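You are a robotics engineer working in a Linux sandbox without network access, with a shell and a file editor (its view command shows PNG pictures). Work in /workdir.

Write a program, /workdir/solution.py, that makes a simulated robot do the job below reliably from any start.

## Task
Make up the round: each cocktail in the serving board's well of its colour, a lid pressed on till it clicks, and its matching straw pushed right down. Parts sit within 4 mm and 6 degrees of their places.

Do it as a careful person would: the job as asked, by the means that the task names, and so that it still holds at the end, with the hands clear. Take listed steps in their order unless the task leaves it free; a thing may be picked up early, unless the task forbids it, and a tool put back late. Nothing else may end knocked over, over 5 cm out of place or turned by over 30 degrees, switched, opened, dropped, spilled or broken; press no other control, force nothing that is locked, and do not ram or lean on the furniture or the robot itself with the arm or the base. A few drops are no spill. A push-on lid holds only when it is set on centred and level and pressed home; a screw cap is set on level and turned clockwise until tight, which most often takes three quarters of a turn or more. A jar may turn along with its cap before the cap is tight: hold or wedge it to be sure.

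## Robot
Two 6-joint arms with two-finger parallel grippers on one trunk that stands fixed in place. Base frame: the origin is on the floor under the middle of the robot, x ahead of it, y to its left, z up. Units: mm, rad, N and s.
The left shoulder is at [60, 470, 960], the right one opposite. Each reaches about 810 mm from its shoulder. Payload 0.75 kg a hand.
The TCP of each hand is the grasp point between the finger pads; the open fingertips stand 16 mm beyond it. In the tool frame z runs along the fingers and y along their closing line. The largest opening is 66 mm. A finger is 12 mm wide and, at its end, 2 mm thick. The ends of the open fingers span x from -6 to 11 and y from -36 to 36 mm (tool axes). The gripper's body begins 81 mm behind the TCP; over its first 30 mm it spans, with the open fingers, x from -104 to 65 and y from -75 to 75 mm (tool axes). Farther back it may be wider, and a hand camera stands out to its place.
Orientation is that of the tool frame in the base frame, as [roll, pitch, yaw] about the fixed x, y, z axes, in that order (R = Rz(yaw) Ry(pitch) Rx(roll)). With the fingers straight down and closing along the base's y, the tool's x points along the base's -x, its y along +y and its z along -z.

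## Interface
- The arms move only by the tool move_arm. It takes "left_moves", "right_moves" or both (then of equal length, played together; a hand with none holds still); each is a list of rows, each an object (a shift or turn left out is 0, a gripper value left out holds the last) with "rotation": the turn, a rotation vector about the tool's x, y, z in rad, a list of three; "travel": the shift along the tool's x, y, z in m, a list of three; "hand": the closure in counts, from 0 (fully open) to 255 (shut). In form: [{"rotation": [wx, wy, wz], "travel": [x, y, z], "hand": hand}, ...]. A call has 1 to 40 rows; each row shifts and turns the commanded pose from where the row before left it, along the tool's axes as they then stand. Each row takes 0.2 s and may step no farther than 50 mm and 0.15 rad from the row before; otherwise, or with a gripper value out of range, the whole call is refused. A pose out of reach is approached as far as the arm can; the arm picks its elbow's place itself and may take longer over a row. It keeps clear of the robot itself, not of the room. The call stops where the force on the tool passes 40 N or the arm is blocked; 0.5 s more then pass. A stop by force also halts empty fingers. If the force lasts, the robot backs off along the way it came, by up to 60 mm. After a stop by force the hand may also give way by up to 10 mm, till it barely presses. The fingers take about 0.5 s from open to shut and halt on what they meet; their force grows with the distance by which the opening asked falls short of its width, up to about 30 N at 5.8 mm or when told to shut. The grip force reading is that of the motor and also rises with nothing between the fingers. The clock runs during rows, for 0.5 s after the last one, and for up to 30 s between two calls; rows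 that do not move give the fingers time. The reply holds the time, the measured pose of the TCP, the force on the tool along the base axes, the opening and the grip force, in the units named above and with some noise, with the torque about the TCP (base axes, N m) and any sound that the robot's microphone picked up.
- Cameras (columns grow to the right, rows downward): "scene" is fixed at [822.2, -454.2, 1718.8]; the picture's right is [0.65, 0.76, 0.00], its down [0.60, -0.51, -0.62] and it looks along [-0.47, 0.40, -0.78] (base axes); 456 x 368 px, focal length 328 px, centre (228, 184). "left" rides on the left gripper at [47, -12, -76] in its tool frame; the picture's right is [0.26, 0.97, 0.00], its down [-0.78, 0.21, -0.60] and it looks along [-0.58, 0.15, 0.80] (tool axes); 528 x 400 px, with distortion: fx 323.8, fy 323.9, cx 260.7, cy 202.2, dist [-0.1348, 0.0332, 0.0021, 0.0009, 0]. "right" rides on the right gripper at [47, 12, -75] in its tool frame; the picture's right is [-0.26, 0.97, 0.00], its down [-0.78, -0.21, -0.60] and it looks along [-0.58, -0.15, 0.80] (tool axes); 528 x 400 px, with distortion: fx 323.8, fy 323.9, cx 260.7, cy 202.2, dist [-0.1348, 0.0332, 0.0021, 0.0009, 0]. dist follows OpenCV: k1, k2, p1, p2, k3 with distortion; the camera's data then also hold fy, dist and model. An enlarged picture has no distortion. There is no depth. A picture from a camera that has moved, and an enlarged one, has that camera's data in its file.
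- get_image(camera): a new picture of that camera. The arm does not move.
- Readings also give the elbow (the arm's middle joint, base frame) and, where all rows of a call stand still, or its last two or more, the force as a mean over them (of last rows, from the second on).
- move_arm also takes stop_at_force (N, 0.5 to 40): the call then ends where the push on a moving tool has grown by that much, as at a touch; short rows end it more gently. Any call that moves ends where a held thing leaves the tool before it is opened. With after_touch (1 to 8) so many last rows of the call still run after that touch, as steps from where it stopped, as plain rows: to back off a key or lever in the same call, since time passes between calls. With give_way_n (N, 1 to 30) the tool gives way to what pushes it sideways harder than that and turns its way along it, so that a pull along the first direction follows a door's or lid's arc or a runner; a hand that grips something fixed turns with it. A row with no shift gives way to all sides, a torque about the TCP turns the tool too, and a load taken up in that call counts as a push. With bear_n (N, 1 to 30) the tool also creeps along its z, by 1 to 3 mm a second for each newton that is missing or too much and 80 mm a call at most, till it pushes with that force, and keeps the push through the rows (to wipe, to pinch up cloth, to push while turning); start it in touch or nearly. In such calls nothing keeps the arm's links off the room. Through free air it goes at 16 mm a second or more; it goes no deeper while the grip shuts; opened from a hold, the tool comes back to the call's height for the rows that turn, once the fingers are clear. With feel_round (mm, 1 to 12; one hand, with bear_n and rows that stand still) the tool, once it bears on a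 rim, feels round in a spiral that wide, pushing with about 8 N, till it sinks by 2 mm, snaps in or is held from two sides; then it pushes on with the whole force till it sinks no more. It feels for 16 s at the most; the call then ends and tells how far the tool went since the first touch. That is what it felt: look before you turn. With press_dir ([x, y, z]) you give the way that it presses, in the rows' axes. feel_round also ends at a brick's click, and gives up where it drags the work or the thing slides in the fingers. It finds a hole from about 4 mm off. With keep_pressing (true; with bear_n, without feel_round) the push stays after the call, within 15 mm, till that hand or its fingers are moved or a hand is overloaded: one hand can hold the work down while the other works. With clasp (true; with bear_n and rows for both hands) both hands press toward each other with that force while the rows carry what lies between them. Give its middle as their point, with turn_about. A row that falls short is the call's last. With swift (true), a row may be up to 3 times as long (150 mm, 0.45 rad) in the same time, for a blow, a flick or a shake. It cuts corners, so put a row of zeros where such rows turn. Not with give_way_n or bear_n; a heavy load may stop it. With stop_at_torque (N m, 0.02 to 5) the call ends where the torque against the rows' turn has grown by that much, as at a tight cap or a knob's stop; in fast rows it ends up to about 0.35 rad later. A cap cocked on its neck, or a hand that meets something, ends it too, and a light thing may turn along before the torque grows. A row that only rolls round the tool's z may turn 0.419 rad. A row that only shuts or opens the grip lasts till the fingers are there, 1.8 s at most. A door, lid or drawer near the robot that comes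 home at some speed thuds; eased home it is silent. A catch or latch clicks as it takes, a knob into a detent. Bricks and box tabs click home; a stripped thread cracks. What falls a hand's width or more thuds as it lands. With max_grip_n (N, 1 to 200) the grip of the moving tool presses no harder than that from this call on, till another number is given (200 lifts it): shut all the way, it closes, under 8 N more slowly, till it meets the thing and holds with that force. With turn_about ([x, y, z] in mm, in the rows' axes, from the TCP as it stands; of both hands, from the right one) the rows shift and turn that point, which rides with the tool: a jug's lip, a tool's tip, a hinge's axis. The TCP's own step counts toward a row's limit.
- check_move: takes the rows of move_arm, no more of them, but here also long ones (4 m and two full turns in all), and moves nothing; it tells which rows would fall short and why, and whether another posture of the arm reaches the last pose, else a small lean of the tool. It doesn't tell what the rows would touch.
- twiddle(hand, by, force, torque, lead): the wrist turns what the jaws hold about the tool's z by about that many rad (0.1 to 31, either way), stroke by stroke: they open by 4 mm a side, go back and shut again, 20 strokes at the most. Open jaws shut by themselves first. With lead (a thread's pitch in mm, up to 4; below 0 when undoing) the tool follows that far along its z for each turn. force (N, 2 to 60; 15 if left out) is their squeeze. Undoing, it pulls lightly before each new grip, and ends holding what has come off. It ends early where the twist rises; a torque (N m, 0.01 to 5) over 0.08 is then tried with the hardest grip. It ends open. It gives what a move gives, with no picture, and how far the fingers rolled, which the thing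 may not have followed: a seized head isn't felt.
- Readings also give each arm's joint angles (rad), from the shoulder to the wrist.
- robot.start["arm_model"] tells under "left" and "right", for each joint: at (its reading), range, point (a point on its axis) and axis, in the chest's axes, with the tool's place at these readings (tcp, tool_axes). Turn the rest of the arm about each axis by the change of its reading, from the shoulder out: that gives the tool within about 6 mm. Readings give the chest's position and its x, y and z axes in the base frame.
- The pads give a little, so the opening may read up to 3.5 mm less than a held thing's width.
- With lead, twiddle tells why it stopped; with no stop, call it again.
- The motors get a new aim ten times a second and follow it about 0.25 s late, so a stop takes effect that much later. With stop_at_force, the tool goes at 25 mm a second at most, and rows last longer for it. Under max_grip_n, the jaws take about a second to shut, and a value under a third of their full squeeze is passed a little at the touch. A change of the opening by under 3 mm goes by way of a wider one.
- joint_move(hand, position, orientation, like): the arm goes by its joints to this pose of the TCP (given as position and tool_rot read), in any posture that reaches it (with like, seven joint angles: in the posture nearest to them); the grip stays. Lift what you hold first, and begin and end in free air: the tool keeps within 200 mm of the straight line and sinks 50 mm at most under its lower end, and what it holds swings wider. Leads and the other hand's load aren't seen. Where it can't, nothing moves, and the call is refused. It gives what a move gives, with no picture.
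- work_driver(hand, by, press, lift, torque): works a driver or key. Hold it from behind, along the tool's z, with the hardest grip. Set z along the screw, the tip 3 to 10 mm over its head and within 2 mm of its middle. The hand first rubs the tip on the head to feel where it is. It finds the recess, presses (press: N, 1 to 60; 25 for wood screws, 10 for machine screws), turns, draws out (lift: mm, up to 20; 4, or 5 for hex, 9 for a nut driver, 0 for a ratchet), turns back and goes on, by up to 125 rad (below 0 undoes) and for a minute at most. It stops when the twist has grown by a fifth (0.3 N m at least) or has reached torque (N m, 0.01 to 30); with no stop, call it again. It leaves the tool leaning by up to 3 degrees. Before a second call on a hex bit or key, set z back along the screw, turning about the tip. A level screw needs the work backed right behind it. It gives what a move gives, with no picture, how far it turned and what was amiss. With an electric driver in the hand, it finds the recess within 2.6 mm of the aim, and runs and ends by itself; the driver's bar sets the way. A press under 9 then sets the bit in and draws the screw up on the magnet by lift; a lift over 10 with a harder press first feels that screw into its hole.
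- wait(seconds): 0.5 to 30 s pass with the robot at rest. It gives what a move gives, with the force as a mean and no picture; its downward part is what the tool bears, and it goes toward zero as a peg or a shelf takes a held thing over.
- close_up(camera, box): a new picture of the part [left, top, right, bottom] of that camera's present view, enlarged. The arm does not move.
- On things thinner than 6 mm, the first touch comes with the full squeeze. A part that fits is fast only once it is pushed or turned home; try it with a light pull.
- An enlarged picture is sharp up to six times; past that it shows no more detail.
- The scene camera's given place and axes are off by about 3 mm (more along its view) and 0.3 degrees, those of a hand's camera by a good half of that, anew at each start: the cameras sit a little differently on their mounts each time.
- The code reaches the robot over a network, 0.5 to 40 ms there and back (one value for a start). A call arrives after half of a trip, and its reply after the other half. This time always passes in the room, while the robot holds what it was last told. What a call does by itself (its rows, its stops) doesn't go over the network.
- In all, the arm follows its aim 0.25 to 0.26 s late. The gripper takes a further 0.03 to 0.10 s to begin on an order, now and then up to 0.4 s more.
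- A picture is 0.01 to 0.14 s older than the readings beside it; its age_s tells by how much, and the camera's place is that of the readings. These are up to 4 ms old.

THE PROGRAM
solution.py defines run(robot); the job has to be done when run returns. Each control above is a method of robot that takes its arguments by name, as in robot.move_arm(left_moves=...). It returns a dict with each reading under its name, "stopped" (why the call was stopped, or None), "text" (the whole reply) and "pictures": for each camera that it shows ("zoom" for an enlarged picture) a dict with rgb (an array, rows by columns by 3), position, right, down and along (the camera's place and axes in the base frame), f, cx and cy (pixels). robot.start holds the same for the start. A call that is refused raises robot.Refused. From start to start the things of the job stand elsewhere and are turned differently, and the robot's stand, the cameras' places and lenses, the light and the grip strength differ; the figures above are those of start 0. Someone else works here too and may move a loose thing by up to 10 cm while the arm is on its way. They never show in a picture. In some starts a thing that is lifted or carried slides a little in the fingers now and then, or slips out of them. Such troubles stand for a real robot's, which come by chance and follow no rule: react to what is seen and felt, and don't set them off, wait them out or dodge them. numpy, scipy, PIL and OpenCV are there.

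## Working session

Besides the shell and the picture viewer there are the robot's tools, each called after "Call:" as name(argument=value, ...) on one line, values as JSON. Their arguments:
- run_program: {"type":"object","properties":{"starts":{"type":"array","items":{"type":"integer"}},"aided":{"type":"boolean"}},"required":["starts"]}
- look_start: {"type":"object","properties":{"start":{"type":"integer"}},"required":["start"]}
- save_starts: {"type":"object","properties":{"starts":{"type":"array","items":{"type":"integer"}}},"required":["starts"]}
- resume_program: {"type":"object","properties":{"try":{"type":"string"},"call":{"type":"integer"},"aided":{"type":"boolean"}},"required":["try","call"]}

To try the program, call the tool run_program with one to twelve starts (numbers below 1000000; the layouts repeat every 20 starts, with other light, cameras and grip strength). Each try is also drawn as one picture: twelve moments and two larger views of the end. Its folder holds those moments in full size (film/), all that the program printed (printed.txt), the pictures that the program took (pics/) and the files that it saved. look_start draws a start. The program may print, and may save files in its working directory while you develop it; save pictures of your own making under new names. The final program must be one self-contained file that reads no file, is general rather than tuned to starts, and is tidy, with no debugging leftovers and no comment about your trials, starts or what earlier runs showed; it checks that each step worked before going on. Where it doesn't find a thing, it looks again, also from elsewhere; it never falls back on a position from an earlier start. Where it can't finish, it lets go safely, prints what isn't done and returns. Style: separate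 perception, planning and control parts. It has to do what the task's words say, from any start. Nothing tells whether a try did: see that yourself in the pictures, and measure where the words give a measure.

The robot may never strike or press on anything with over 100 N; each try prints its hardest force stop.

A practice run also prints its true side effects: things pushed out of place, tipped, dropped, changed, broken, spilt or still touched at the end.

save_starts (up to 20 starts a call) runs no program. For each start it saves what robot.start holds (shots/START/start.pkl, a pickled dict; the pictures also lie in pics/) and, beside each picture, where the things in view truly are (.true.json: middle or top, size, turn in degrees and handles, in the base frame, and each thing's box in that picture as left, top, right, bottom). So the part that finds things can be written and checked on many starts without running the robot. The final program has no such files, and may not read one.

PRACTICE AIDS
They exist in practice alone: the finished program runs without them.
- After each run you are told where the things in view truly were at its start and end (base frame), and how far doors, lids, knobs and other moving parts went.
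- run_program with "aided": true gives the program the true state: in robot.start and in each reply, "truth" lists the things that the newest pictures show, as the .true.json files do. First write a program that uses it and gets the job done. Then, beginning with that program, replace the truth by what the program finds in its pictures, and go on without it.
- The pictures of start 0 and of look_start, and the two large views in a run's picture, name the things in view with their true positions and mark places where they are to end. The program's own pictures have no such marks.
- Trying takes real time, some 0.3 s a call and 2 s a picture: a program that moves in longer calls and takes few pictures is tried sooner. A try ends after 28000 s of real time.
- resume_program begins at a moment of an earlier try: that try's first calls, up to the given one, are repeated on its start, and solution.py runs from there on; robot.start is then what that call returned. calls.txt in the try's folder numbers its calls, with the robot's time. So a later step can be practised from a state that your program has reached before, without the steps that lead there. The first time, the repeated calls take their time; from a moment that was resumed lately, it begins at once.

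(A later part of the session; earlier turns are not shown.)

```bash
cd /workdir; sed -n 170,290p src/b_vision.py
```

```text
        return Edges(*(getattr(self, f)[keep] for f in self.FIELDS))

    def placed(self, pose):
        return Edges(pose.apply(self.points), self.along @ pose.rot.T, self.inward @ pose.rot.T,
                     self.contrast, self.band)

    @classmethod
    def join(cls, parts):
        return cls(*(np.concatenate([getattr(p, f) for p in parts]) for f in cls.FIELDS))


def toward(chroma, background=(0.0, 0.0)):
    return unit([0.0, chroma[0] - background[0], chroma[1] - background[1]])


def ring(radius, z, count, centre=(0, 0), middle=0.0, spread=math.pi, **look):
    """Edge samples on a level circle, or on its arc within `spread` of the bearing `middle`."""
    angle = middle + spread * ((np.arange(count) + 0.5) * 2 / count - 1)
    out = np.column_stack([np.cos(angle), np.sin(angle), np.zeros(count)])
    return Edges(out * radius + [centre[0], centre[1], z], np.cross(UP, out), -out, **look)


def segment(a, b, count, inward, **look):
    a, b = np.asarray(a, float), np.asarray(b, float)
    share = (np.arange(count)[:, None] + 0.5) / count
    return Edges(a + share * (b - a), unit(b - a), inward, **look)


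def rectangle(centre, size, z, spacing, **look):
    corners = [np.array([centre[0] + sx * size[0] / 2, centre[1] + sy * size[1] / 2, z])
               for sx, sy in ((-1, -1), (1, -1), (1, 1), (-1, 1))]
    return Edges.join([segment(a, b, max(2, round(norm(b - a) / spacing)), np.cross(UP, unit(b - a)), **look)
                       for a, b in zip(corners, corners[1:] + corners[:1])])


def flanks(eye, radii, heights, count, **look):
    """The two outlines that an upright cone shows to an eye."""
    slope = (radii[1] - radii[0]) / (heights[1] - heights[0])
    at_eye = radii[0] + slope * (eye[2] - heights[0])
    swing = math.acos(np.clip(at_eye / max(norm(eye[:2]), 1e-6), -1, 1))
    outs = [heading(bearing(eye) + side * swing) for side in (-1, 1)]
    return Edges.join([segment(out * radii[0] + UP * heights[0], out * radii[1] + UP * heights[1],
                               count, -out, **look) for out in outs])


def cone_hides(points, eye, radii, heights):
    """Which points an upright cone hides from an eye; all in the cone's own frame."""
    ray = eye - points
    climb = np.where(np.abs(ray[:, 2]) < 1e-6, 1e-6, ray[:, 2])
    ends = np.sort((np.array(heights)[:, None] - points[:, 2]) / climb, 0)
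    first, last = np.maximum(ends[0], 0), np.minimum(ends[1], 1)
    nearest = -(points[:, :2] * ray[:, :2]).sum(1) / np.maximum((ray[:, :2] ** 2).sum(1), 1e-9)
    hidden = np.zeros(len(points), bool)
    for share in (np.clip(nearest, first, last), first, last):
        at = points + share[:, None] * ray
        hidden |= np.hypot(at[:, 0], at[:, 1]) < np.interp(at[:, 2], heights, radii)
    return hidden & (first < last)


def box_hides(points, eye, size):
    ray = eye - points
    ray = np.where(np.abs(ray) < 1e-6, 1e-6, ray)
    low = (np.array([-size[0] / 2, -size[1] / 2, 0]) + 0.3 - points) / ray
    high = (np.array([size[0] / 2, size[1] / 2, size[2]]) - 0.3 - points) / ray
    return np.maximum(np.minimum(low, high).max(1), 0) < np.minimum(np.maximum(low, high).min(1), 1)


def balls_hide(points, eye, balls):
    """Which points are hidden by balls, given as rows of x, y, z and radius."""
    ray = eye - points
    to_ball = balls[None, :, :3] - points[:, None]
    share = np.clip(np.einsum("nbk,nk->nb", to_ball, ray) / (ray ** 2).sum(1)[:, None], 0, 1)
    miss = np.linalg.norm(to_ball - share[..., None] * ray[:, None], axis=-1)
    return (miss < balls[:, 3]).any(1)


class Thing(Mount):
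    """A thing of the job. Its origin is in the middle of its foot and its z runs up through it.

    Its bulk is a block or upright cones (radii, heights); the `clear` cones hide nothing.
    """

    cones = ()
    block = None
    clear = ()

    def __init__(self, pose, colour=None):
        super().__init__(pose)
        self.colour = colour

    def __str__(self):
        return " ".join(filter(None, (self.colour, type(self).__name__.lower())))

    def outline(self, eye):
        """The edges that an eye may see; both in the thing's own frame."""
        raise NotImplementedError

    def likeness(self, view):
        """How well a view has the thing's own colours where the thing is put: 0 to 1."""
        return 1.0

    def hides(self, points, eye, margin):
        points, eye = self.pose.local(points), self.pose.local(eye)
        hidden = box_hides(points, eye, self.block) if self.block else np.zeros(len(points), bool)
        for radii, heights in self.cones:
            hidden |= cone_hides(points, eye, np.add(radii, margin), np.add(heights, (-margin, margin)))
        return hidden

    @property
    def height(self):
        return self.block[2] if self.block else max(heights[1] for _, heights in self.cones + self.clear)

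    @property
    def balls(self):
        """Balls that fill a round thing, in its own frame."""
        rims = [(ring(radius - 4, z, 1 if radius < 5 else 12).points)
                for radii, heights in self.cones + self.clear
                for z in np.linspace(heights[0] + 4, heights[1] - 4, 1 + int(np.ptp(heights) / 10))
                for radius in [np.interp(z, heights, radii)]]
        return np.column_stack([np.vstack(rims), np.full(sum(map(len, rims)), 4.0)])
```

```bash
cd /workdir; cat src/c_hand.py src/d_find.py
```

```text
def hand_balls(gap):
    """Balls (x, y, z, radius) that fill a hand, in its tool frame."""
    balls = []
    for z, low, high, thick in FINGER_SLICES:
        for x in np.linspace(low + thick / 2, high - thick / 2, 3):
            balls += [(x, side * (gap + thick) / 2, z, 0.6 * thick) for side in (-1, 1)]
    balls += [(0, y, -88, 24) for y in range(-54, 55, 18)]
    balls += [(x, y, -88, 25) for x in (25, 51) for y in (-15, 0, 15)]
    balls += [(x, y, -106, 18) for x in (-35, -65, -93) for y in (-9, 9)]
    balls += [(0, 0, z, 42) for z in (-125, -160, -200)]
    return np.array(balls, float)


def placed_balls(balls, pose):
    return np.column_stack([pose.apply(balls[:, :3]), balls[:, 3]])


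class Hand(Mount):
    """Where a hand truly is: its reading, mended by a Kalman filter that the pictures feed.

    The filter's state holds six numbers each for: the joints' offsets, their give under the
    arm's weight, a shift of the base, a shift of the tool, and a rest that holds only nearby.
    """

    LOCAL = slack(1.3, lean=0.3 * DEG)

    def __init__(self, start, side):
        super().__init__(Pose((0, 0, 0)))
        self.side = side
        self.linkage = Linkage(start, side)
        self.state = np.zeros(30)
        self.covariance = block_diag(
            np.diag(np.square([1.0, 1.0, 1.2, 2.0, 2.5, 2.0]) * DEG ** 2),
            np.diag(np.square([0.01, 0.5, 0.5, 0.7, 0.7, 0.1]) * DEG ** 2),
            slack(8.0, 2.0, 0.2 * DEG, 0.5 * DEG), slack(2.0, lean=0.3 * DEG), self.LOCAL)
        self.read = self.gap = None
        self.note(start)

    def note(self, reply):
        """Takes over the readings of a reply."""
        turn = Rotation.from_euler("xyz", reply[self.side + "_tool_rot"]).as_matrix()
        read = Pose(reply[self.side + "_position"], turn)
        step = (self.read or read).step_to(read)
        kept = math.exp(-norm(step[:3]) / 300 - norm(step[3:]) / 1.5)
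        fade = np.r_[np.ones(24), np.full(6, kept)]
        self.state *= fade
        self.covariance *= np.outer(fade, fade)
        self.covariance[24:, 24:] += (1 - kept ** 2) * self.LOCAL
        self.read, self.gap = read, reply[self.side + "_finger_gap"]
        self.update()

    def update(self):
        influence = self.influence(self.read)
        error = influence @ self.state
        self.pose = self.read.moved(error[:3], error[3:])
        self.doubt = influence @ self.covariance @ influence.T + slack(0.25, lean=0.05 * DEG)

    def influence(self, read):
        """How the state shifts and turns the tool at a reading."""
        jacobian = self.linkage.jacobian(self.linkage.joints(read))
        weight = (jacobian[2] - 100 * np.cross(jacobian[3:].T, read.axis)[:, 2]) / [1, 400, 300, 70, 70, 70]
        base = np.eye(6)
        base[:3, 3:] = -skew(read.pos - self.linkage.base.pos)
        return np.hstack([jacobian, jacobian * weight, base, block_diag(read.rot, read.rot), np.eye(6)])

    def reading_at(self, pose):
        """What the readings will be when the tool truly has this pose."""
        read = pose
        for _ in range(3):
            error = self.influence(read) @ self.state
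            read = pose.moved(-error[:3], -error[3:])
        return read

    def learn(self, doubt):
        """Takes over the pose that a fit has given the hand, with the doubt left by that fit."""
        influence, before = self.influence(self.read), self.doubt
        gain = self.covariance @ influence.T @ np.linalg.inv(before)
        self.state += gain @ (self.read.step_to(self.pose) - influence @ self.state)
        self.covariance -= gain @ (before - doubt) @ gain.T
        self.update()

    def arm_balls(self, pose, gap):
        """Balls that fill the whole arm with its tool at a pose."""
        frames = self.linkage.frames(self.linkage.joints(pose))
        shoulder, elbow, wrist = (frame.pos for frame in frames[:3])
        links = np.vstack([np.linspace(shoulder, elbow, 8), np.linspace(elbow, wrist, 8)])
        return np.vstack([placed_balls(hand_balls(gap), pose), np.column_stack([links, np.full(16, 45.0)])])

    @property
    def balls(self):
        return self.arm_balls(self.pose, self.gap)


class Cameras:
    """Takes the pictures."""

    def __init__(self, robot, hands):
        self.robot, self.hands = robot, hands
        pictures = robot.start["pictures"]
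        self.bracket = Mount(Pose((0, 0, 0)), pictures["scene"]["position"])
        self.bracket.doubt, self.bracket.looseness = slack(4.0, lean=0.3 * DEG), slack(1.0, lean=0.05 * DEG)
        self.mending = {side: self.seat_of(pictures[side], hand) for side, hand in hands.items()}
        self.whole = {name: self.view_of(name, picture) for name, picture in pictures.items()}

    @staticmethod
    def seat_of(picture, hand):
        """How a hand's camera sits off its given place, from the fingers that it shows."""
        view = View(picture, Mount(Pose((0, 0, 0))), hand.read)
        view.mount.pivot = view.offset.pos
        fit = Fit([view], [Fingers(Pose((0, 0, 0)))], {view.mount: slack(1.2, lean=0.15 * DEG)})
        if fit.refine(reaches=(6, 5, 4, 3.3, 2.5, 1.7, 1.1, 0.8)).match()[0] < 0.4:
            fit.undo()
        return view.mount.pose

    def view_of(self, name, picture):
        if name == "scene":
            view = View(picture, self.bracket, Pose((0, 0, 0)))
        else:
            view = View(picture, self.hands[name], self.hands[name].read)
            view.offset = self.mending[name] @ view.offset
        for side, hand in self.hands.items():
            fingers = hand_balls(hand.gap)
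            view.cover(placed_balls(fingers[fingers[:, 2] > -65], hand.pose) if side == name else hand.balls)
        return view

    def take(self, name):
        return self.view_of(name, self.robot.get_image(camera=name)["pictures"][name])

    def tiles(self):
        """Enlarged pictures of the scene camera that cover the working part of the table."""
        return [self.enlarge("scene", np.array([420.0, y, TABLE_Z + 45]), 215) for y in (-450, -150, 150, 450)]

    def enlarge(self, name, centre, radius):
        """A new picture of what lies within a radius of a point, as large as it can be had."""
        whole = self.whole[name]
        half = whole.size / 2 * np.clip(2 * radius * whole.scale(centre) / whole.size[1], 1 / 6, 1)
        middle = np.clip(whole.project(centre), half, whole.size - half)
        box = np.clip([middle - half, middle + half], 0, whole.size).ravel()
        return self.view_of(name, self.robot.close_up(camera=name, box=box.tolist())["pictures"]["zoom"])


def probes(feature, points, weight):
    """Part of a template: a feature to be read at points of a thing's own frame."""
    return [(feature, np.asarray(point, float), weight / len(points)) for point in points]


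def spots(xs, ys, zs):
    return list(itertools.product(xs, ys, zs))


def label_spots(x):
    return spots(x + np.array([-27, -9, 9, 27]), LABEL_OFFSET + np.array([-7, 7]), [BOARD_SIZE[2]])


class Finder:
    """Slides templates over top-down maps of some views, to tell where things may stand."""

    CELL = 2.5
    CORNER, SHAPE = np.array([120.0, -760.0]), (264, 608)

    def __init__(self, views):
        self.views = views
        self.cells = self.CORNER + self.CELL * np.moveaxis(np.indices(self.SHAPE), 0, -1)
        self._grids = {}
        self._layers = {}

    def grids(self, height):
        """For each view, the pixels of the map's cells at a height over the table, and their weights."""
        if height not in self._grids:
            points = np.dstack([self.cells, np.full(self.SHAPE, TABLE_Z + height)])
            self._grids[height] = []
            for view in self.views:
                pixels = view.project(points)
                seen = view.shows(pixels) & ~view.screened(points).reshape(self.SHAPE)
                weight = cv2.erode(seen.astype(np.float32), np.ones((3, 3))) * np.minimum(view.scale(points), 1.5) ** 3
                self._grids[height].append((view, pixels.astype(np.float32), weight.astype(np.float32)))
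        return self._grids[height]

    def feature_map(self, feature, view, pixels):
        """A feature is a tint, "drink" (any of their tints), "pit" (a dark spot) or an edge's bearing."""
        if feature == "drink":
            return view.sample(np.max([view.tint(colour) for colour in COLOURS], 0), pixels)
        if feature == "wood" or feature in COLOURS:
            return view.sample(view.tint(feature), pixels)
        light = view.sample(cv2.GaussianBlur(view.lab[..., 0], (0, 0), 0.8), pixels)
        if feature == "pit":
            around = cv2.GaussianBlur(light, (0, 0), 9 / self.CELL)
            return np.clip(3 * (1 - cv2.GaussianBlur(light, (0, 0), 0.6) / (around + 5)), 0, 1)
        slope = (cv2.Sobel(light, -1, 0, 1) + 1j * cv2.Sobel(light, -1, 1, 0)) * np.exp(-1j * feature * DEG) / 4
        edge = np.maximum(np.abs(slope.real) - np.abs(slope.imag), 0)
        return (edge / (edge + 3)).astype(np.float32)

    def layer(self, feature, height):
        key = feature, round(height)
        if key not in self._layers:
            grids = self.grids(key[1])
            total = sum(weight * self.feature_map(feature, view, pixels) for view, pixels, weight in grids)
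            self._layers[key] = total / (sum(weight for _, _, weight in grids) + 1e-6)
        return self._layers[key]

    def peaks(self, template, yaws=(0,), count=4, apart=40, level=0.0):
        """The poses, at a level over the table, at which a template scores best."""
        rows, columns = self.SHAPE
        best, best_yaw = np.full(self.SHAPE, -9, np.float32), np.zeros(self.SHAPE)
        for yaw in yaws:
            score, turn = np.zeros(self.SHAPE, np.float32), rotation(UP * yaw * DEG)
            for feature, point, weight in template:
                i, j = np.round((turn @ point)[:2] / self.CELL).astype(int)
                score[max(-i, 0):rows - max(i, 0), max(-j, 0):columns - max(j, 0)] += weight * self.layer(
                    feature, level + point[2])[max(i, 0):rows - max(-i, 0), max(j, 0):columns - max(-j, 0)]
            best_yaw[score > best] = yaw
            best = np.maximum(best, score)
        poses = []
        for _ in range(count):
            cell = np.unravel_index(best.argmax(), self.SHAPE)
            poses.append(Pose([*self.cells[cell], TABLE_Z + level], rotation(UP * best_yaw[cell] * DEG)))
            best[np.linalg.norm(self.cells - self.cells[cell], axis=-1) < apart] = -9
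        return poses

    def boards(self):
        top = [BOARD_SIZE[2]]
        template = (probes("drink", sum(map(label_spots, Board.SLOTS), []), 1.0)
                    + probes("wood", spots((-165, -86, 0, 86, 165), (-34, 0, 20, 42), top), 1.0)
                    + probes("wood", spots((-150, -50, 50, 150), (-85, 85), top), -0.3))
        return self.peaks(template, range(-180, 180, 3), 2)

    def colour_order(self, board_pose):
        tints = {(colour, x): max(view.at(view.tint(colour), board_pose.apply(label_spots(x))).mean()
                                  for view in self.views)
                 for colour in COLOURS for x in Board.SLOTS}
        return max(itertools.permutations(COLOURS), key=lambda order: sum(map(tints.get, zip(order, Board.SLOTS))))

    def stands(self):
        top = [STAND_SIZE[2]]
        template = (probes("wood", spots((-66, -34, 0, 34, 66), (-16, 0, 16), top + [STAND_SIZE[2] / 4]), 1.0)
                    + probes("wood", spots((-60, -20, 20, 60), (-36, 36), top) + spots((-86, 86), (-12, 12), top), -0.8)
                    + probes("drink", spots(Stand.SLOTS, [0], (80, 110, 140)), 0.5))
        return self.peaks(template, range(-90, 90, 4), 4, 25)

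    def cups(self, colour, level):
        drink = [*ring(10, DRINK_LEVEL, 6).points, *ring(21, DRINK_LEVEL, 12).points, *ring(14, 10, 6).points]
        template = probes(colour, drink, 1.0) + probes(colour, ring(38, DRINK_LEVEL, 16).points, -0.5)
        return self.peaks(template, level=level)

    def lids(self, level):
        template = probes("pit", [UP * (LID_HEIGHT - 3)], 0.35)
        for angle in range(0, 360, 15):
            template += probes(angle % 180, [heading(angle * DEG) * LID_RADIUS + UP * LID_SKIRT], 1 / 24)
        return self.peaks(template, count=10, apart=30, level=level)

    def lying_straws(self, colour):
        along = np.linspace(-62, 62, 13)
        template = (probes(colour, spots(along, [0], [STRAW_RADIUS]), 1.0)
                    + probes(colour, spots(along[::2], (-11, 11), [STRAW_RADIUS]) + spots((-80, 80), [0], [4]), -0.7))
        lying = Pose([-STRAW_LENGTH / 2, 0, STRAW_RADIUS], rotation([0, math.pi / 2, 0]))
        return [pose @ lying for pose in self.peaks(template, range(-90, 90, 3), 2)]


STANDING = slack(1.5, 0.05, spin=0.5 * DEG)
SEATED = slack(1.0, 0.6, 1.0 * DEG)
LYING = slack(1.5, 0.5, 0.8 * DEG)
HELD = slack(1.5, lean=2.0 * DEG)
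# Shares of a thing's edge samples that pictures bear out, and a number of samples that tells little.
CLEAR, SURE, LIKELY, DOUBTFUL, ABSENT = 0.75, 0.6, 0.55, 0.4, 0.22
FEW = 20


class World:
    """What is known of the things. The missing ones have yet to be found, along with what they carry."""

    def __init__(self, cameras):
        self.cameras = cameras
        nowhere = Pose((0, 0, 0))
        self.board, self.stand = Board(nowhere), Stand(nowhere)
        self.cups = {colour: Cup(nowhere, colour) for colour in COLOURS}
        self.lids = [Lid(nowhere) for _ in COLOURS]
        self.straws = {colour: Straw(nowhere, colour) for colour in COLOURS}
        self.all = [self.board, self.stand, *self.cups.values(), *self.lids, *self.straws.values()]
        self.missing = set(self.all)
        self.refuted = []  # the kinds and places of things that a close look did not find
        self.first_seen = {}  # where each thing stood when it was first found
        self.low, self.high = np.full(3, np.inf), np.full(3, -np.inf)  # corners of the area where things stood

    @property
    def things(self):
        return [thing for thing in self.all if not any(map(thing.rides_on, self.missing))]

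    def with_load(self, thing):
        return [other for other in self.all if other.rides_on(thing)]

    def is_held(self, thing):
        return any(map(thing.rides_on, self.cameras.hands.values()))

    def lose(self, thing):
        thing.put(thing.pose, None, STANDING)
        self.missing.add(thing)

    def refute(self, thing):
        self.refuted.append((type(thing), thing.pose.pos))
        self.lose(thing)

    # ---------------------------------------------------------------- following what is known

    def fit(self, views):
        """A fit of all that is known to some views, each mount as free as its doubt allows."""
        mounts = [view.mount for view in views] + self.things + [t.carrier for t in self.things if t.carrier]
        return Fit(views, self.things, {mount: mount.doubt for mount in mounts})

    def look(self, views, thing=None, support=None):
        """Brings everything in line with new views; tells whether they bear out a thing and its support."""
        for widening, searches in ((0, (5,)), (15, (16, 6))):
            fit = self.fit(views)
            for sought in filter(None, (thing, support)):
                fit.free[sought] = sought.doubt + (widening + self.is_held(sought)) * sought.looseness
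            fit.refine(searches)
            if thing and self.is_held(thing) and fit.match([thing])[0] < CLEAR:
                self.try_seats(thing, fit, [thing.seat.moved(turn=[0, turn * DEG, 0], about=(0, 0, 0)) @ Pose(-UP * drop)
                                            for turn in range(-36, 37, 6) for drop in (0, 8)])
            if isinstance(thing, Straw) and len(views) > 1 and abs(slide := self.slide(thing, views)) > 5:
                self.try_seats(thing, fit, [thing.seat @ Pose(UP * slide)])
            share, count = fit.match([thing]) if thing else (1.0, FEW)
            if share >= LIKELY and count >= FEW / 2 and not (support and self.belied(support, fit, DOUBTFUL)):
                fit.keep()
                return True
            fit.undo()
        return False

    def try_seats(self, thing, fit, seats):
        """Lets a fit go on from one of the seats that a thing may have slipped to, if that suits better."""
        stay = thing.seat
        options = [(fit.match([thing])[0] + 0.03, stay)]
        for seat in seats:
            thing.seat = seat
            options.append((self.trial(thing, fit.views, (6,)) or 0.0, thing.seat))
        thing.seat = max(options, key=first)[1]
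        if thing.seat is not stay:
            fit.prior[thing] = thing.seat
            fit.refine()

    @staticmethod
    def belied(thing, fit, least):
        """Whether a fit's pictures show enough of a thing's place to tell that it is not there."""
        share, count = fit.match([thing])
        return count >= 2 * FEW and share < least

    def moved_things(self, views):
        """The loose things that the views show to be no longer in their places."""
        fit = self.fit(views)
        return [thing for thing in self.things if thing.carrier is None and self.belied(thing, fit, ABSENT)]

    def slide(self, straw, views):
        """How far a straw lies along its own axis from where it is thought to be."""
        along = np.arange(-90.0, STRAW_LENGTH + 90)
        points, tints = straw.pose.apply(along[:, None] * UP), []
        for view in views:
            seen = view.shows(view.project(points)) & ~view.screened(points)
            for other in self.things:
                if other is not straw:
                    seen &= ~other.hides(points, view.camera.pos, 2.0)
            tints.append(np.where(seen, view.at(view.tint(straw.colour), points), np.nan))
        seen = ~np.isnan(tints)
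        votes = np.nansum(np.array(tints) - 0.6, 0) * (seen.sum(0) > 1) / len(views)
        slides = along[:-int(STRAW_LENGTH) + 1]
        scores = np.convolve(votes, np.ones(int(STRAW_LENGTH)), "valid") - 0.03 * np.abs(slides)
        return slides[scores.argmax()] if scores.max() > scores[slides == 0][0] + 1 else 0.0

    def sight_hand(self, view):
        """Finds where a hand is that may be far off its readings, from the things that it sees."""
        fit = self.fit([view])
        share, count = fit.aim(view, 55, np.arange(-8, 9, 2) * DEG).refine((12, 5)).match()
        if share >= LIKELY and count >= 100:
            fit.keep()
            return True
        fit.undo()
        return False

    def reconcile(self, views):
        """Fits the cameras and the things to one another, and takes the outcome as the frame to work in."""
        fit = self.fit(views)
        for thing in self.things:
            if thing.carrier is None:
                fit.free[thing] = thing.looseness + slack(12.0, 0)
        fit.refine((5,)).keep()
        for mount in [self.cameras.bracket, *self.things]:
            mount.doubt = mount.looseness

    # ---------------------------------------------------------------- finding what is not

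    def trial(self, thing, views, searches):
        """Fits a thing and its load to the views; the share that is borne out, or None if they hide it."""
        fit = Fit(views, self.with_load(thing), {thing: 16 * thing.looseness}, self.things).refine(searches)
        return max((share for share, count in (fit.match(), fit.match([thing])) if count >= FEW), default=None)

    def is_gone(self, thing, views):
        """Whether those of the views that show a thing's place large enough do not have it there."""
        seat = thing.seat
        share = self.trial(thing, [view for view in views if view.scale(thing.middle) > 0.65], (6,))
        thing.seat = seat
        return share is not None and share < (DOUBTFUL + LIKELY) / 2

    def is_plausible(self, thing):
        """Whether a thing has room where it is put, and was not sought there in vain."""
        misses = sum(isinstance(thing, kind) and norm(spot - thing.pose.pos) < 15 for kind, spot in self.refuted)
        if misses > 1 and thing.carrier is None:
            return False
        return bool(thing.block) or all(other.distance(thing.pose.apply(thing.balls[:, :3])).min() > 1.5
                                        for other in self.things if not thing.rides_on(other))

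    def on_board(self, poses):
        return [pose for pose in poses if self.board.distance([pose.pos - 5 * UP])[0] < 0]

    def candidates(self, thing, finder):
        """The poses, carriers and loosenesses with which a missing thing might turn up."""
        known = self.things
        if thing is self.board:
            poses, seats = finder.boards(), []
            if len(self.with_load(thing)) == 1:
                thing.arrange(finder.colour_order(poses[0]))
        elif thing is self.stand:
            poses, seats = [min(pose, pose.moved(turn=UP * math.pi), key=lambda p: norm(p.step_to(thing.pose)[3:]))
                            for pose in finder.stands()], []
        elif isinstance(thing, Cup):
            poses = finder.cups(thing.colour, 0) + self.on_board(finder.cups(thing.colour, BOARD_SIZE[2]))
            seats = [(self.board, self.board.well(colour)) for colour in COLOURS]
        elif isinstance(thing, Lid):
            poses = finder.lids(0) + self.on_board(finder.lids(BOARD_SIZE[2]))
            seats = [(cup, UP * (LID_HOME + 2)) for cup in self.cups.values()]
        else:
            poses = finder.lying_straws(thing.colour) if self.stand in known else []
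            seats = [(self.stand, (x, 0, STAND_FLOOR)) for x in Stand.SLOTS]
            seats += [(lid, UP * (STRAW_HOME - LID_HOME)) for lid in self.lids if lid.carrier]
        return ([(carrier.pose @ Pose(spot), carrier, SEATED) for carrier, spot in seats if carrier in known]
                + [(pose, None, LYING if pose.lies else STANDING) for pose in poses])

    def seek(self, thing, finder):
        """Tries a missing thing wherever it might be; a seat on another thing goes before the table."""
        last_seen, finds = thing.pose, []
        for pose, carrier, looseness in self.candidates(thing, finder):
            thing.put(pose, carrier, looseness)
            share = self.trial(thing, finder.views, (10, 4)) or 0.0
            likeness = max(map(thing.likeness, finder.views))
            if share >= SURE and likeness > 0.15 and self.is_plausible(thing):
                finds.append(((carrier is not None, share + likeness), thing.pose, carrier, looseness))
        if finds:
            thing.put(*max(finds, key=first)[1:])
            self.missing.remove(thing)
        else:
            thing.put(last_seen, None, STANDING)

    def survey(self, views):
        """Tests the known things in views of the table, and seeks the missing ones there."""
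        finder = Finder(views)
        for thing in itertools.filterfalse(self.is_held, self.all):
            if thing in self.things and self.is_gone(thing, views):
                self.lose(thing)
            if thing in self.missing:
                self.seek(thing, finder)
            if thing in self.things:
                self.first_seen.setdefault(thing, thing.pose.pos)
                self.low, self.high = np.minimum(self.low, thing.pose.pos), np.maximum(self.high, thing.pose.pos)
```

```bash
cd /workdir; cat src/f_plan.py
```

```text
# ======================================================================================
# Planning: grips, ways and places to watch from
# ======================================================================================

PAD_MIDDLE = 3.0
STANDOFF, LIFT = 55.0, 45.0
CUP_SLIP = 15.0  # how far a carried cup may slide down between the fingers
TABLE_ALLOWANCE = 9.0
# Other things may reach this high among those of the job, and higher from some way outside their area.
CLUTTER_TOP = TABLE_Z + 100
OUTSKIRTS, OUTSKIRTS_TOP = 100.0, TABLE_Z + 185
RELAY_COST, HANDOVER_COST = 4.0, 8.0


@dataclass(frozen=True)
class Hold:
    """How a kind of thing is held."""

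    height: float   # of the pinch, above the thing's foot
    depth: float    # of the pinch, along the fingers from the TCP
    opening: float  # of the fingers before and after the pinch
    width: float    # of the thing at the pinch
    tilts: range    # of the hand, in degrees
    best_tilt: float

    @property
    def pinch(self):
        return np.array([PAD_MIDDLE, 0, self.depth])

    def is_empty(self, gap):
        return gap < 0.3 * self.width

    def tool(self, pose, azimuth, tilt):
        """The tool pose that pinches a thing of this pose."""
        axes = rotation(turn_between(UP, pose.axis)) @ hand_axes(azimuth, tilt)
        return Pose(pose.apply(UP * self.height) - axes @ self.pinch, axes)


HOLDS = {
    Cup: Hold(52.0, 2.0, 66.0, 55.0, range(10, 56, 5), 25),
    Lid: Hold(20.0, 9.0, 40.0, 2 * SPOUT_RADIUS, range(5, 51, 5), 20),
    Straw: Hold(STRAW_LENGTH - 12, 6.0, 26.0, 2 * STRAW_RADIUS, range(15, 81, 5), 35),
}


def holds_for(thing):
    hold = HOLDS[type(thing)]
    if isinstance(thing.carrier, Hand):
        return [replace(hold, height=height) for height in (90.0, 75.0, 60.0, 45.0)]
    if thing.pose.lies:
        return [replace(hold, height=height, depth=14.5, tilts=range(55, 91, 5), best_tilt=70)
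                for height in (122.0, 95.0, 70.0)]
    return [hold]


@dataclass
class Place:
    """Where a thing's foot is to go, in its carrier's frame."""

    carrier: Mount
    spot: np.ndarray
    depth: float = 0.0        # how far the thing sinks in on its way there
    least_pinch: float = 0.0  # the lowest grip on the thing that leaves room for the fingers there

    @property
    def pose(self):
        if self.carrier is None:
            return Pose(self.spot)
        return Pose(self.carrier.pose.apply(self.spot), rotation(turn_between(UP, self.carrier.pose.axis)))

    @property
    def entry(self):
        """The height above the place at which a thing is lined up."""
        return self.depth + 8

    @property
    def in_air(self):
        return self.carrier is None and self.spot[2] > CLUTTER_TOP

    def short_by(self, hold):
        """How far above the place a thing has to be let go."""
        return max(self.least_pinch - hold.height, 0.0)

    def miss(self, thing):
        """How far a thing is beside the place, where it enters it, and how far above it."""
        above = self.pose.local(thing.pose.pos)[2]
        return norm(self.pose.local(thing.pose.apply(UP * max(self.depth - above, 0)))[:2]), above

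    def guides(self, thing):
        aside, above = self.miss(thing)
        return aside < 3.5 and -4 < above < self.depth - 2 and thing.pose.lean < 6 * DEG

    def holds(self, thing):
        return self.guides(thing) and self.miss(thing)[1] < 2.5


def well_place(board, colour):
    return Place(board, board.well(colour), BOARD_SIZE[2] - WELL_FLOOR)


def lid_place(cup):
    return Place(cup, UP * LID_HOME, CUP_HEIGHT - LID_HOME)


def straw_place(lid):
    depth = LID_HOME + LID_HEIGHT - STRAW_HOME
    return Place(lid, UP * (STRAW_HOME - LID_HOME), depth, depth + 18)


def hole_places(stand):
    return [Place(stand, np.array([x, 0, STAND_FLOOR]), STAND_SIZE[2] - STAND_FLOOR, STAND_SIZE[2] + 12)
            for x in Stand.SLOTS]


@dataclass
class Errand:
    """One hand takes a thing to a place: to its goal, or to a station on the way there."""

    cost: float
    hand: Hand = None
    thing: Thing = None
    hold: Hold = None
    tilt: int = 0
    take: Pose = None   # the tool's pose at the pick
    leave: Pose = None  # and at the place
    place: Place = None
    goal: Place = None

    def tool_over(self, height):
        """The tool pose that has the held thing in line with its place, at a height over it."""
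        thing, place = self.thing.pose, self.place.pose
        axes = rotation(turn_between(thing.axis, place.axis)) @ thing.rot
        return Pose(place.apply(UP * height), axes) @ self.thing.seat.inverse()


def cheapest(errands):
    return min(errands, key=lambda errand: errand.cost, default=Errand(math.inf))


def backed_off(pose, distance=STANDOFF):
    return pose.moved(-distance * pose.axis)


def shortfall(value, least, enough):
    """A cost that is nil for a value that is enough, 4 at the least value, and infinite below it."""
    return math.inf if value < least else 4 * (max(enough - value, 0) / (enough - least)) ** 2


def awkwardness(hand, pose):
    """The cost of a tool pose near the end of the arm's reach, or with a nearly straight wrist."""
    joints, limits = hand.linkage.joints(pose), hand.linkage.limits
    return (shortfall(hand.linkage.spare_reach(pose), 12, 45) + shortfall(joints[4] / DEG, 13, 30)
            + shortfall(np.minimum(joints - limits[:, 0], limits[:, 1] - joints).min() / DEG, 6, 15))


def distance_between(balls, others):
    return float((cdist(balls[:, :3], others[:, :3]) - balls[:, 3:] - others[:, 3]).min())


def share_in_sight(points, eye, balls):
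    return 1 - balls_hide(np.array(points, float), eye, balls).mean()


class Planner:
    def __init__(self, world):
        self.world, self.hands = world, world.cameras.hands
        self.scene_eye = world.cameras.whole["scene"].camera.pos
        self.tried = Counter()

    def other(self, hand):
        return self.hands[SIDES[hand.side == SIDES[0]]]

    def nearest_hand(self, thing):
        return min(self.hands.values(), key=lambda hand: norm(hand.linkage.base.pos - thing.pose.pos))

    def clearance(self, balls, *ignore):
        """The least distance from some balls to the table, the things and the outskirts of their area."""
        (x, y, z, radii), low, high = balls.T, self.world.low, self.world.high
        inside = np.min([high[0] - x, high[1] - y, y - low[1]], 0)
        gaps = [z - TABLE_Z + TABLE_ALLOWANCE, np.max([inside + OUTSKIRTS, z - OUTSKIRTS_TOP, low[0] - x - 40], 0)]
        gaps += [thing.distance(balls[:, :3]) for thing in self.world.things if not any(map(thing.rides_on, ignore))]
        return float((np.min(gaps, 0) - radii).min())

    # ---------------------------------------------------------------- grips

    def stance(self, hand, thing, pose, tool_at, lift, hold):
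        """The best azimuth for a hand that holds a thing at a pose, is lifted, and backs off open."""
        straight = bearing(pose.pos - hand.linkage.base.pos)
        azimuths = [bearing(pose.axis)] if pose.lies else straight + np.array(sorted(range(-70, 71, 10), key=abs)) * DEG
        opened, shut = hand_balls(hold.opening), hand_balls(hold.width)
        giver = thing.carrier.balls if thing.carrier is self.other(hand) and pose.pos[2] > CLUTTER_TOP else None
        options = [(math.inf, None)]
        for azimuth in azimuths:
            tool = tool_at(azimuth)
            poses = [tool, backed_off(tool), tool.moved(UP * lift)]
            cost = max(awkwardness(hand, p) for p in poses) + 3 * (1 - math.cos(azimuth_of(tool) - straight))
            if cost < min(options, key=first)[0]:
                swept = [placed_balls(opened, backed_off(tool, STANDOFF * share)) for share in (0, 0.2, 0.5, 1)]
                swept += [placed_balls(shut, tool.moved(UP * lift * share)) for share in (0, 0.5, 1)]
                room = self.clearance(np.vstack(swept), thing)
                if giver is not None:
                    room = min(room, distance_between(hand.arm_balls(tool, hold.opening), giver) - 10)
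                options.append((cost + shortfall(room, 3, 16), tool))
        return min(options, key=first)

    def errand(self, hand, thing, place):
        """The best grip with which one hand can take a thing to a place; grips that failed cost more."""
        lift = 0.0 if isinstance(thing.carrier, Hand) or place.guides(thing) else LIFT
        best = Errand(math.inf)
        for hold in holds_for(thing):
            short_by = place.short_by(hold)
            stops = (place.pose.moved(UP * short_by), place.entry - short_by), (thing.pose, lift)
            for tilt in sorted(hold.tilts, key=lambda t: abs(t - hold.best_tilt)):
                cost = ((tilt - hold.best_tilt) / 18) ** 2 + short_by / 25 + self.tried[hand, thing, tilt // 10]
                tools = []
                for pose, rise in stops:
                    if cost < best.cost:
                        extra, tool = self.stance(hand, thing, pose, lambda a: hold.tool(pose, a, tilt * DEG),
                                                  rise, hold)
                        cost, tools = cost + extra, [tool] + tools
                if cost < best.cost:
                    best = Errand(cost, hand, thing, hold, tilt, *tools, place, place)
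        return best

    def discourage(self, errand):
        self.tried[errand.hand, errand.thing, errand.tilt // 10] += 1

    def stations(self, thing, in_air=False):
        """Free places to leave a thing at: just before the board, or where a cup or a lid has stood."""
        world, board = self.world, self.world.board.pose
        before = -math.copysign(BOARD_SIZE[1] / 2 + LID_RADIUS + 12, board.rot[0, 1])
        if in_air:
            return [Place(None, board.apply([x, before / 2, 165])) for x in range(-120, 121, 60)]
        points = [board.apply([x, before, 0]) for x in range(-150, 151, 60)]
        points += [point for other, point in world.first_seen.items() if isinstance(other, (Cup, Lid))]
        places = [Place(None, flat(point) + UP * TABLE_Z) for point in points if point[0] > world.low[0] - 30]
        return [place for place in places if all(other.distance([place.spot + UP * LID_SKIRT])[0] > LID_RADIUS + 10
                                                 for other in world.things if other is not thing)]

    def bring(self, thing, goal):
        """The errand that takes a thing to its goal, or to a station from which the other hand goes on."""
        best = cheapest(self.errand(hand, thing, goal) for hand in self.hands.values())
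        hand = self.nearest_hand(thing)
        for station in self.stations(thing, isinstance(thing, Straw)):
            toll = HANDOVER_COST if station.in_air else RELAY_COST
            leg = self.errand(hand, thing, station) if best.cost > toll else best
            if leg.cost + toll < best.cost:
                seat, thing.pose = thing.seat, station.pose
                onward = self.errand(self.other(hand), thing, goal)
                thing.seat = seat
                best = cheapest([best, replace(leg, cost=leg.cost + toll + onward.cost, goal=goal)])
        return best

    def urgency(self, errand):
        """Things that change sides come first, and far places before those that would be in their way."""
        last = errand.hand if errand.place is errand.goal else self.other(errand.hand)
        return last is not self.nearest_hand(errand.thing), norm(errand.goal.pose.pos - last.linkage.base.pos)

    def delivery(self, errand):
        """The cost of taking a held thing to its place, and its pose there, turned as suits the hand."""
        place, grasp = errand.place, errand.thing.seat.inverse()
        short_by = place.short_by(errand.hold)
        pose = place.pose.moved(UP * short_by)
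        cost, tool = self.stance(errand.hand, errand.thing, pose,
                                 lambda a: pose @ Pose((0, 0, 0), rotation(UP * (a - azimuth_of(grasp)))) @ grasp,
                                 place.entry - short_by, errand.hold)
        return cost, tool and tool @ errand.thing.seat

    def refuge(self, errand):
        """The handiest free place for a held thing that cannot go where it was meant to."""
        world, thing = self.world, errand.thing
        places = self.stations(thing)
        if isinstance(thing, Straw):
            places += [hole for hole in hole_places(world.stand) if not any(map(hole.guides, world.straws.values()))]
        return min(places, default=errand.place, key=lambda place: (
            self.delivery(replace(errand, place=place))[0] + norm(place.pose.pos - thing.pose.pos) / 200 - place.depth))

    # ---------------------------------------------------------------- ways

    def route(self, hand, goal):
        """Legs that lead to a goal: up, across over everything, and down."""
        held = [thing for thing in self.world.things if thing.carrier is hand]
        upright = any(isinstance(thing, Cup) for thing in held)
        balls = np.vstack([hand_balls(hand.gap)] + [placed_balls(thing.balls, thing.seat @ Pose(-UP * slip))
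                                                    for thing in held for slip in {0, CUP_SLIP * upright}])
        other, ends = self.other(hand).balls, (hand.pose, goal)
        lows = [(placed_balls(balls, end)[:, 2] - balls[:, 3]).min() for end in ends]
        apart = min(35, *(distance_between(hand.arm_balls(end, hand.gap), other) for end in ends))
        options = []
        for rise, bend in itertools.product(range(0, 151, 15), (0, 70, 140) if upright else (0, None, 70, 140)):
            start, end = (self.within_reach(hand, end.moved(UP * max(CLUTTER_TOP + rise - low, 0)))
                          for end, low in zip(ends, lows))
            way = self.way(hand, start, end, bend)
            swept = np.vstack([placed_balls(balls, pose) for pose in way])
            joints = np.array([hand.linkage.joints(pose) for pose in way]) / DEG
            flaw = min(self.clearance(swept, *self.hands.values()) - 18,
                       (swept[:, 2] - swept[:, 3]).min() - CLUTTER_TOP + 12,
                       min(distance_between(hand.arm_balls(pose, hand.gap), other) for pose in way[::2]) - apart + 5,
                       3 * (min(map(hand.linkage.spare_reach, way)) - 8), 3 * (joints[:, 4].min() - 12),
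                       3 * (170 - np.abs(joints).max()), 60 - np.abs(np.diff(joints, axis=0)).max(), 0)
            options.append((flaw, [start, way, goal]))
            if flaw == 0:
                break
        return max(options, key=first)[1]

    @staticmethod
    def way(hand, start, end, bend):
        """Poses on a line that is bent toward the shoulder; with no bend given, a swing of the joints."""
        shares = np.linspace(0, 1, 8 + int(norm(end.pos - start.pos) / 20))
        if bend is None:
            here, there = hand.linkage.joints(start), hand.linkage.joints(end)
            return [hand.linkage.tool(here + share * (there - here)) for share in shares]
        inward = unit(flat(2 * hand.linkage.base.pos - start.pos - end.pos))
        return [start.toward(end, share).moved(inward * bend * math.sin(math.pi * share)) for share in shares]

    @staticmethod
    def within_reach(hand, pose):
        inward = unit(flat(hand.linkage.base.pos - pose.pos))
        for _ in range(100):
            if hand.linkage.spare_reach(pose) < 12:
                pose = pose.moved(2 * inward)
        return pose

    # ---------------------------------------------------------------- places to wait and to watch from

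    def rest(self, hand):
        """A drawn-back tool pose that leaves the table in the scene camera's sight."""
        shoulder = hand.linkage.base.pos
        inward = -math.copysign(1, shoulder[1])
        table = spots(range(250, 601, 50), range(-560, 561, 40), [TABLE_Z + 20])
        options = []
        for swing, distance in itertools.product(range(-30, 71, 20), (200, 270)):
            spot = flat(shoulder) + distance * heading(inward * swing * DEG) + UP * (TABLE_Z + 250)
            tool = Pose(spot, hand_axes(bearing([420, 0.3 * shoulder[1], 0] - spot), 15 * DEG))
            seen = share_in_sight(table, self.scene_eye, hand.arm_balls(tool, FULL_GAP) + [0, 0, 0, 15])
            options.append((awkwardness(hand, tool) + ((swing - 20) / 60) ** 2 - 60 * seen, tool))
        return min(options, key=first)[1]

    def lookouts(self, hand):
        """Tool poses from which a hand's camera sees its half of the table, part by part."""
        shoulder = hand.linkage.base.pos
        inward = -math.copysign(1, shoulder[1])
        tools = [Pose(flat(shoulder) + distance * heading(inward * swing * DEG) + UP * (TABLE_Z + 260),
                      hand_axes(inward * turn * DEG, 0.0))
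                 for swing, distance, turn in ((0, 220, 0), (45, 300, 10), (65, 450, 20), (15, 380, 60))]
        return [tool for tool in tools
                if distance_between(hand.arm_balls(tool, FULL_GAP), self.other(hand).balls) > 35]

    def post(self, errand):
        """Where the idle hand waits: clear of the working arm, with its camera on the errand's place."""
        worker, hand = errand.hand, self.other(errand.hand)
        over = [pose.moved(UP * 110) for pose in (errand.take, errand.leave)]
        stops = [worker.pose, errand.take, errand.leave, backed_off(errand.take), backed_off(errand.leave)]
        stops += [over[0].toward(over[1], share) for share in np.linspace(0, 1, 6)]
        swept = np.vstack([worker.arm_balls(pose, FULL_GAP) for pose in stops])
        at_place = worker.arm_balls(errand.leave.moved(UP * errand.place.entry), errand.hold.width)
        target = errand.place.pose.apply(UP * errand.place.entry)
        scenery = target + np.array(spots((-30, 0, 30), (-30, 0, 30), (-20, 20)))
        lens, glance = self.world.cameras.whole[hand.side].offset.pos, 30 * DEG

        def cost(tool):
            eye, balls = tool.apply(lens), hand.arm_balls(tool, FULL_GAP)
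            sight = unit(eye - target)
            askew = norm(turn_between(-sight, tool.rot @ [-math.sin(glance), 0, math.cos(glance)]))
            return (awkwardness(hand, tool) + shortfall(distance_between(balls, swept), 25, 60)
                    + shortfall(self.clearance(balls, *self.hands.values()), 25, 60)
                    + shortfall(tool.pos[2] - CLUTTER_TOP, 20, 50) + shortfall(-askew / DEG, -22, -8)
                    - 20 * share_in_sight(scenery, self.scene_eye, balls + [0, 0, 0, 15])
                    - 6 * share_in_sight(scenery, eye, at_place)
                    + 3 * max(sight @ unit(self.scene_eye - target), 0) ** 4
                    + ((math.asin(sight[2]) / DEG - 33) / 15) ** 2 + abs(norm(eye - target) - 330) / 100)

        options = [(cost(hand.pose) - 1.5, hand.pose), (1e3, self.rest(hand))]
        outward = math.copysign(1, hand.linkage.base.pos[1])
        for swing, rise, distance in itertools.product(range(70, 161, 15), (24, 33, 42), (330, 400, 480, 560)):
            sight = heading(outward * swing * DEG) * math.cos(rise * DEG) + UP * math.sin(rise * DEG)
            axes = hand_axes(bearing(-sight), (90 - rise) * DEG - glance)
            tool = Pose(target + distance * sight - axes @ lens, axes)
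            options.append((cost(tool), tool))
        return min(options, key=first)[1]
```

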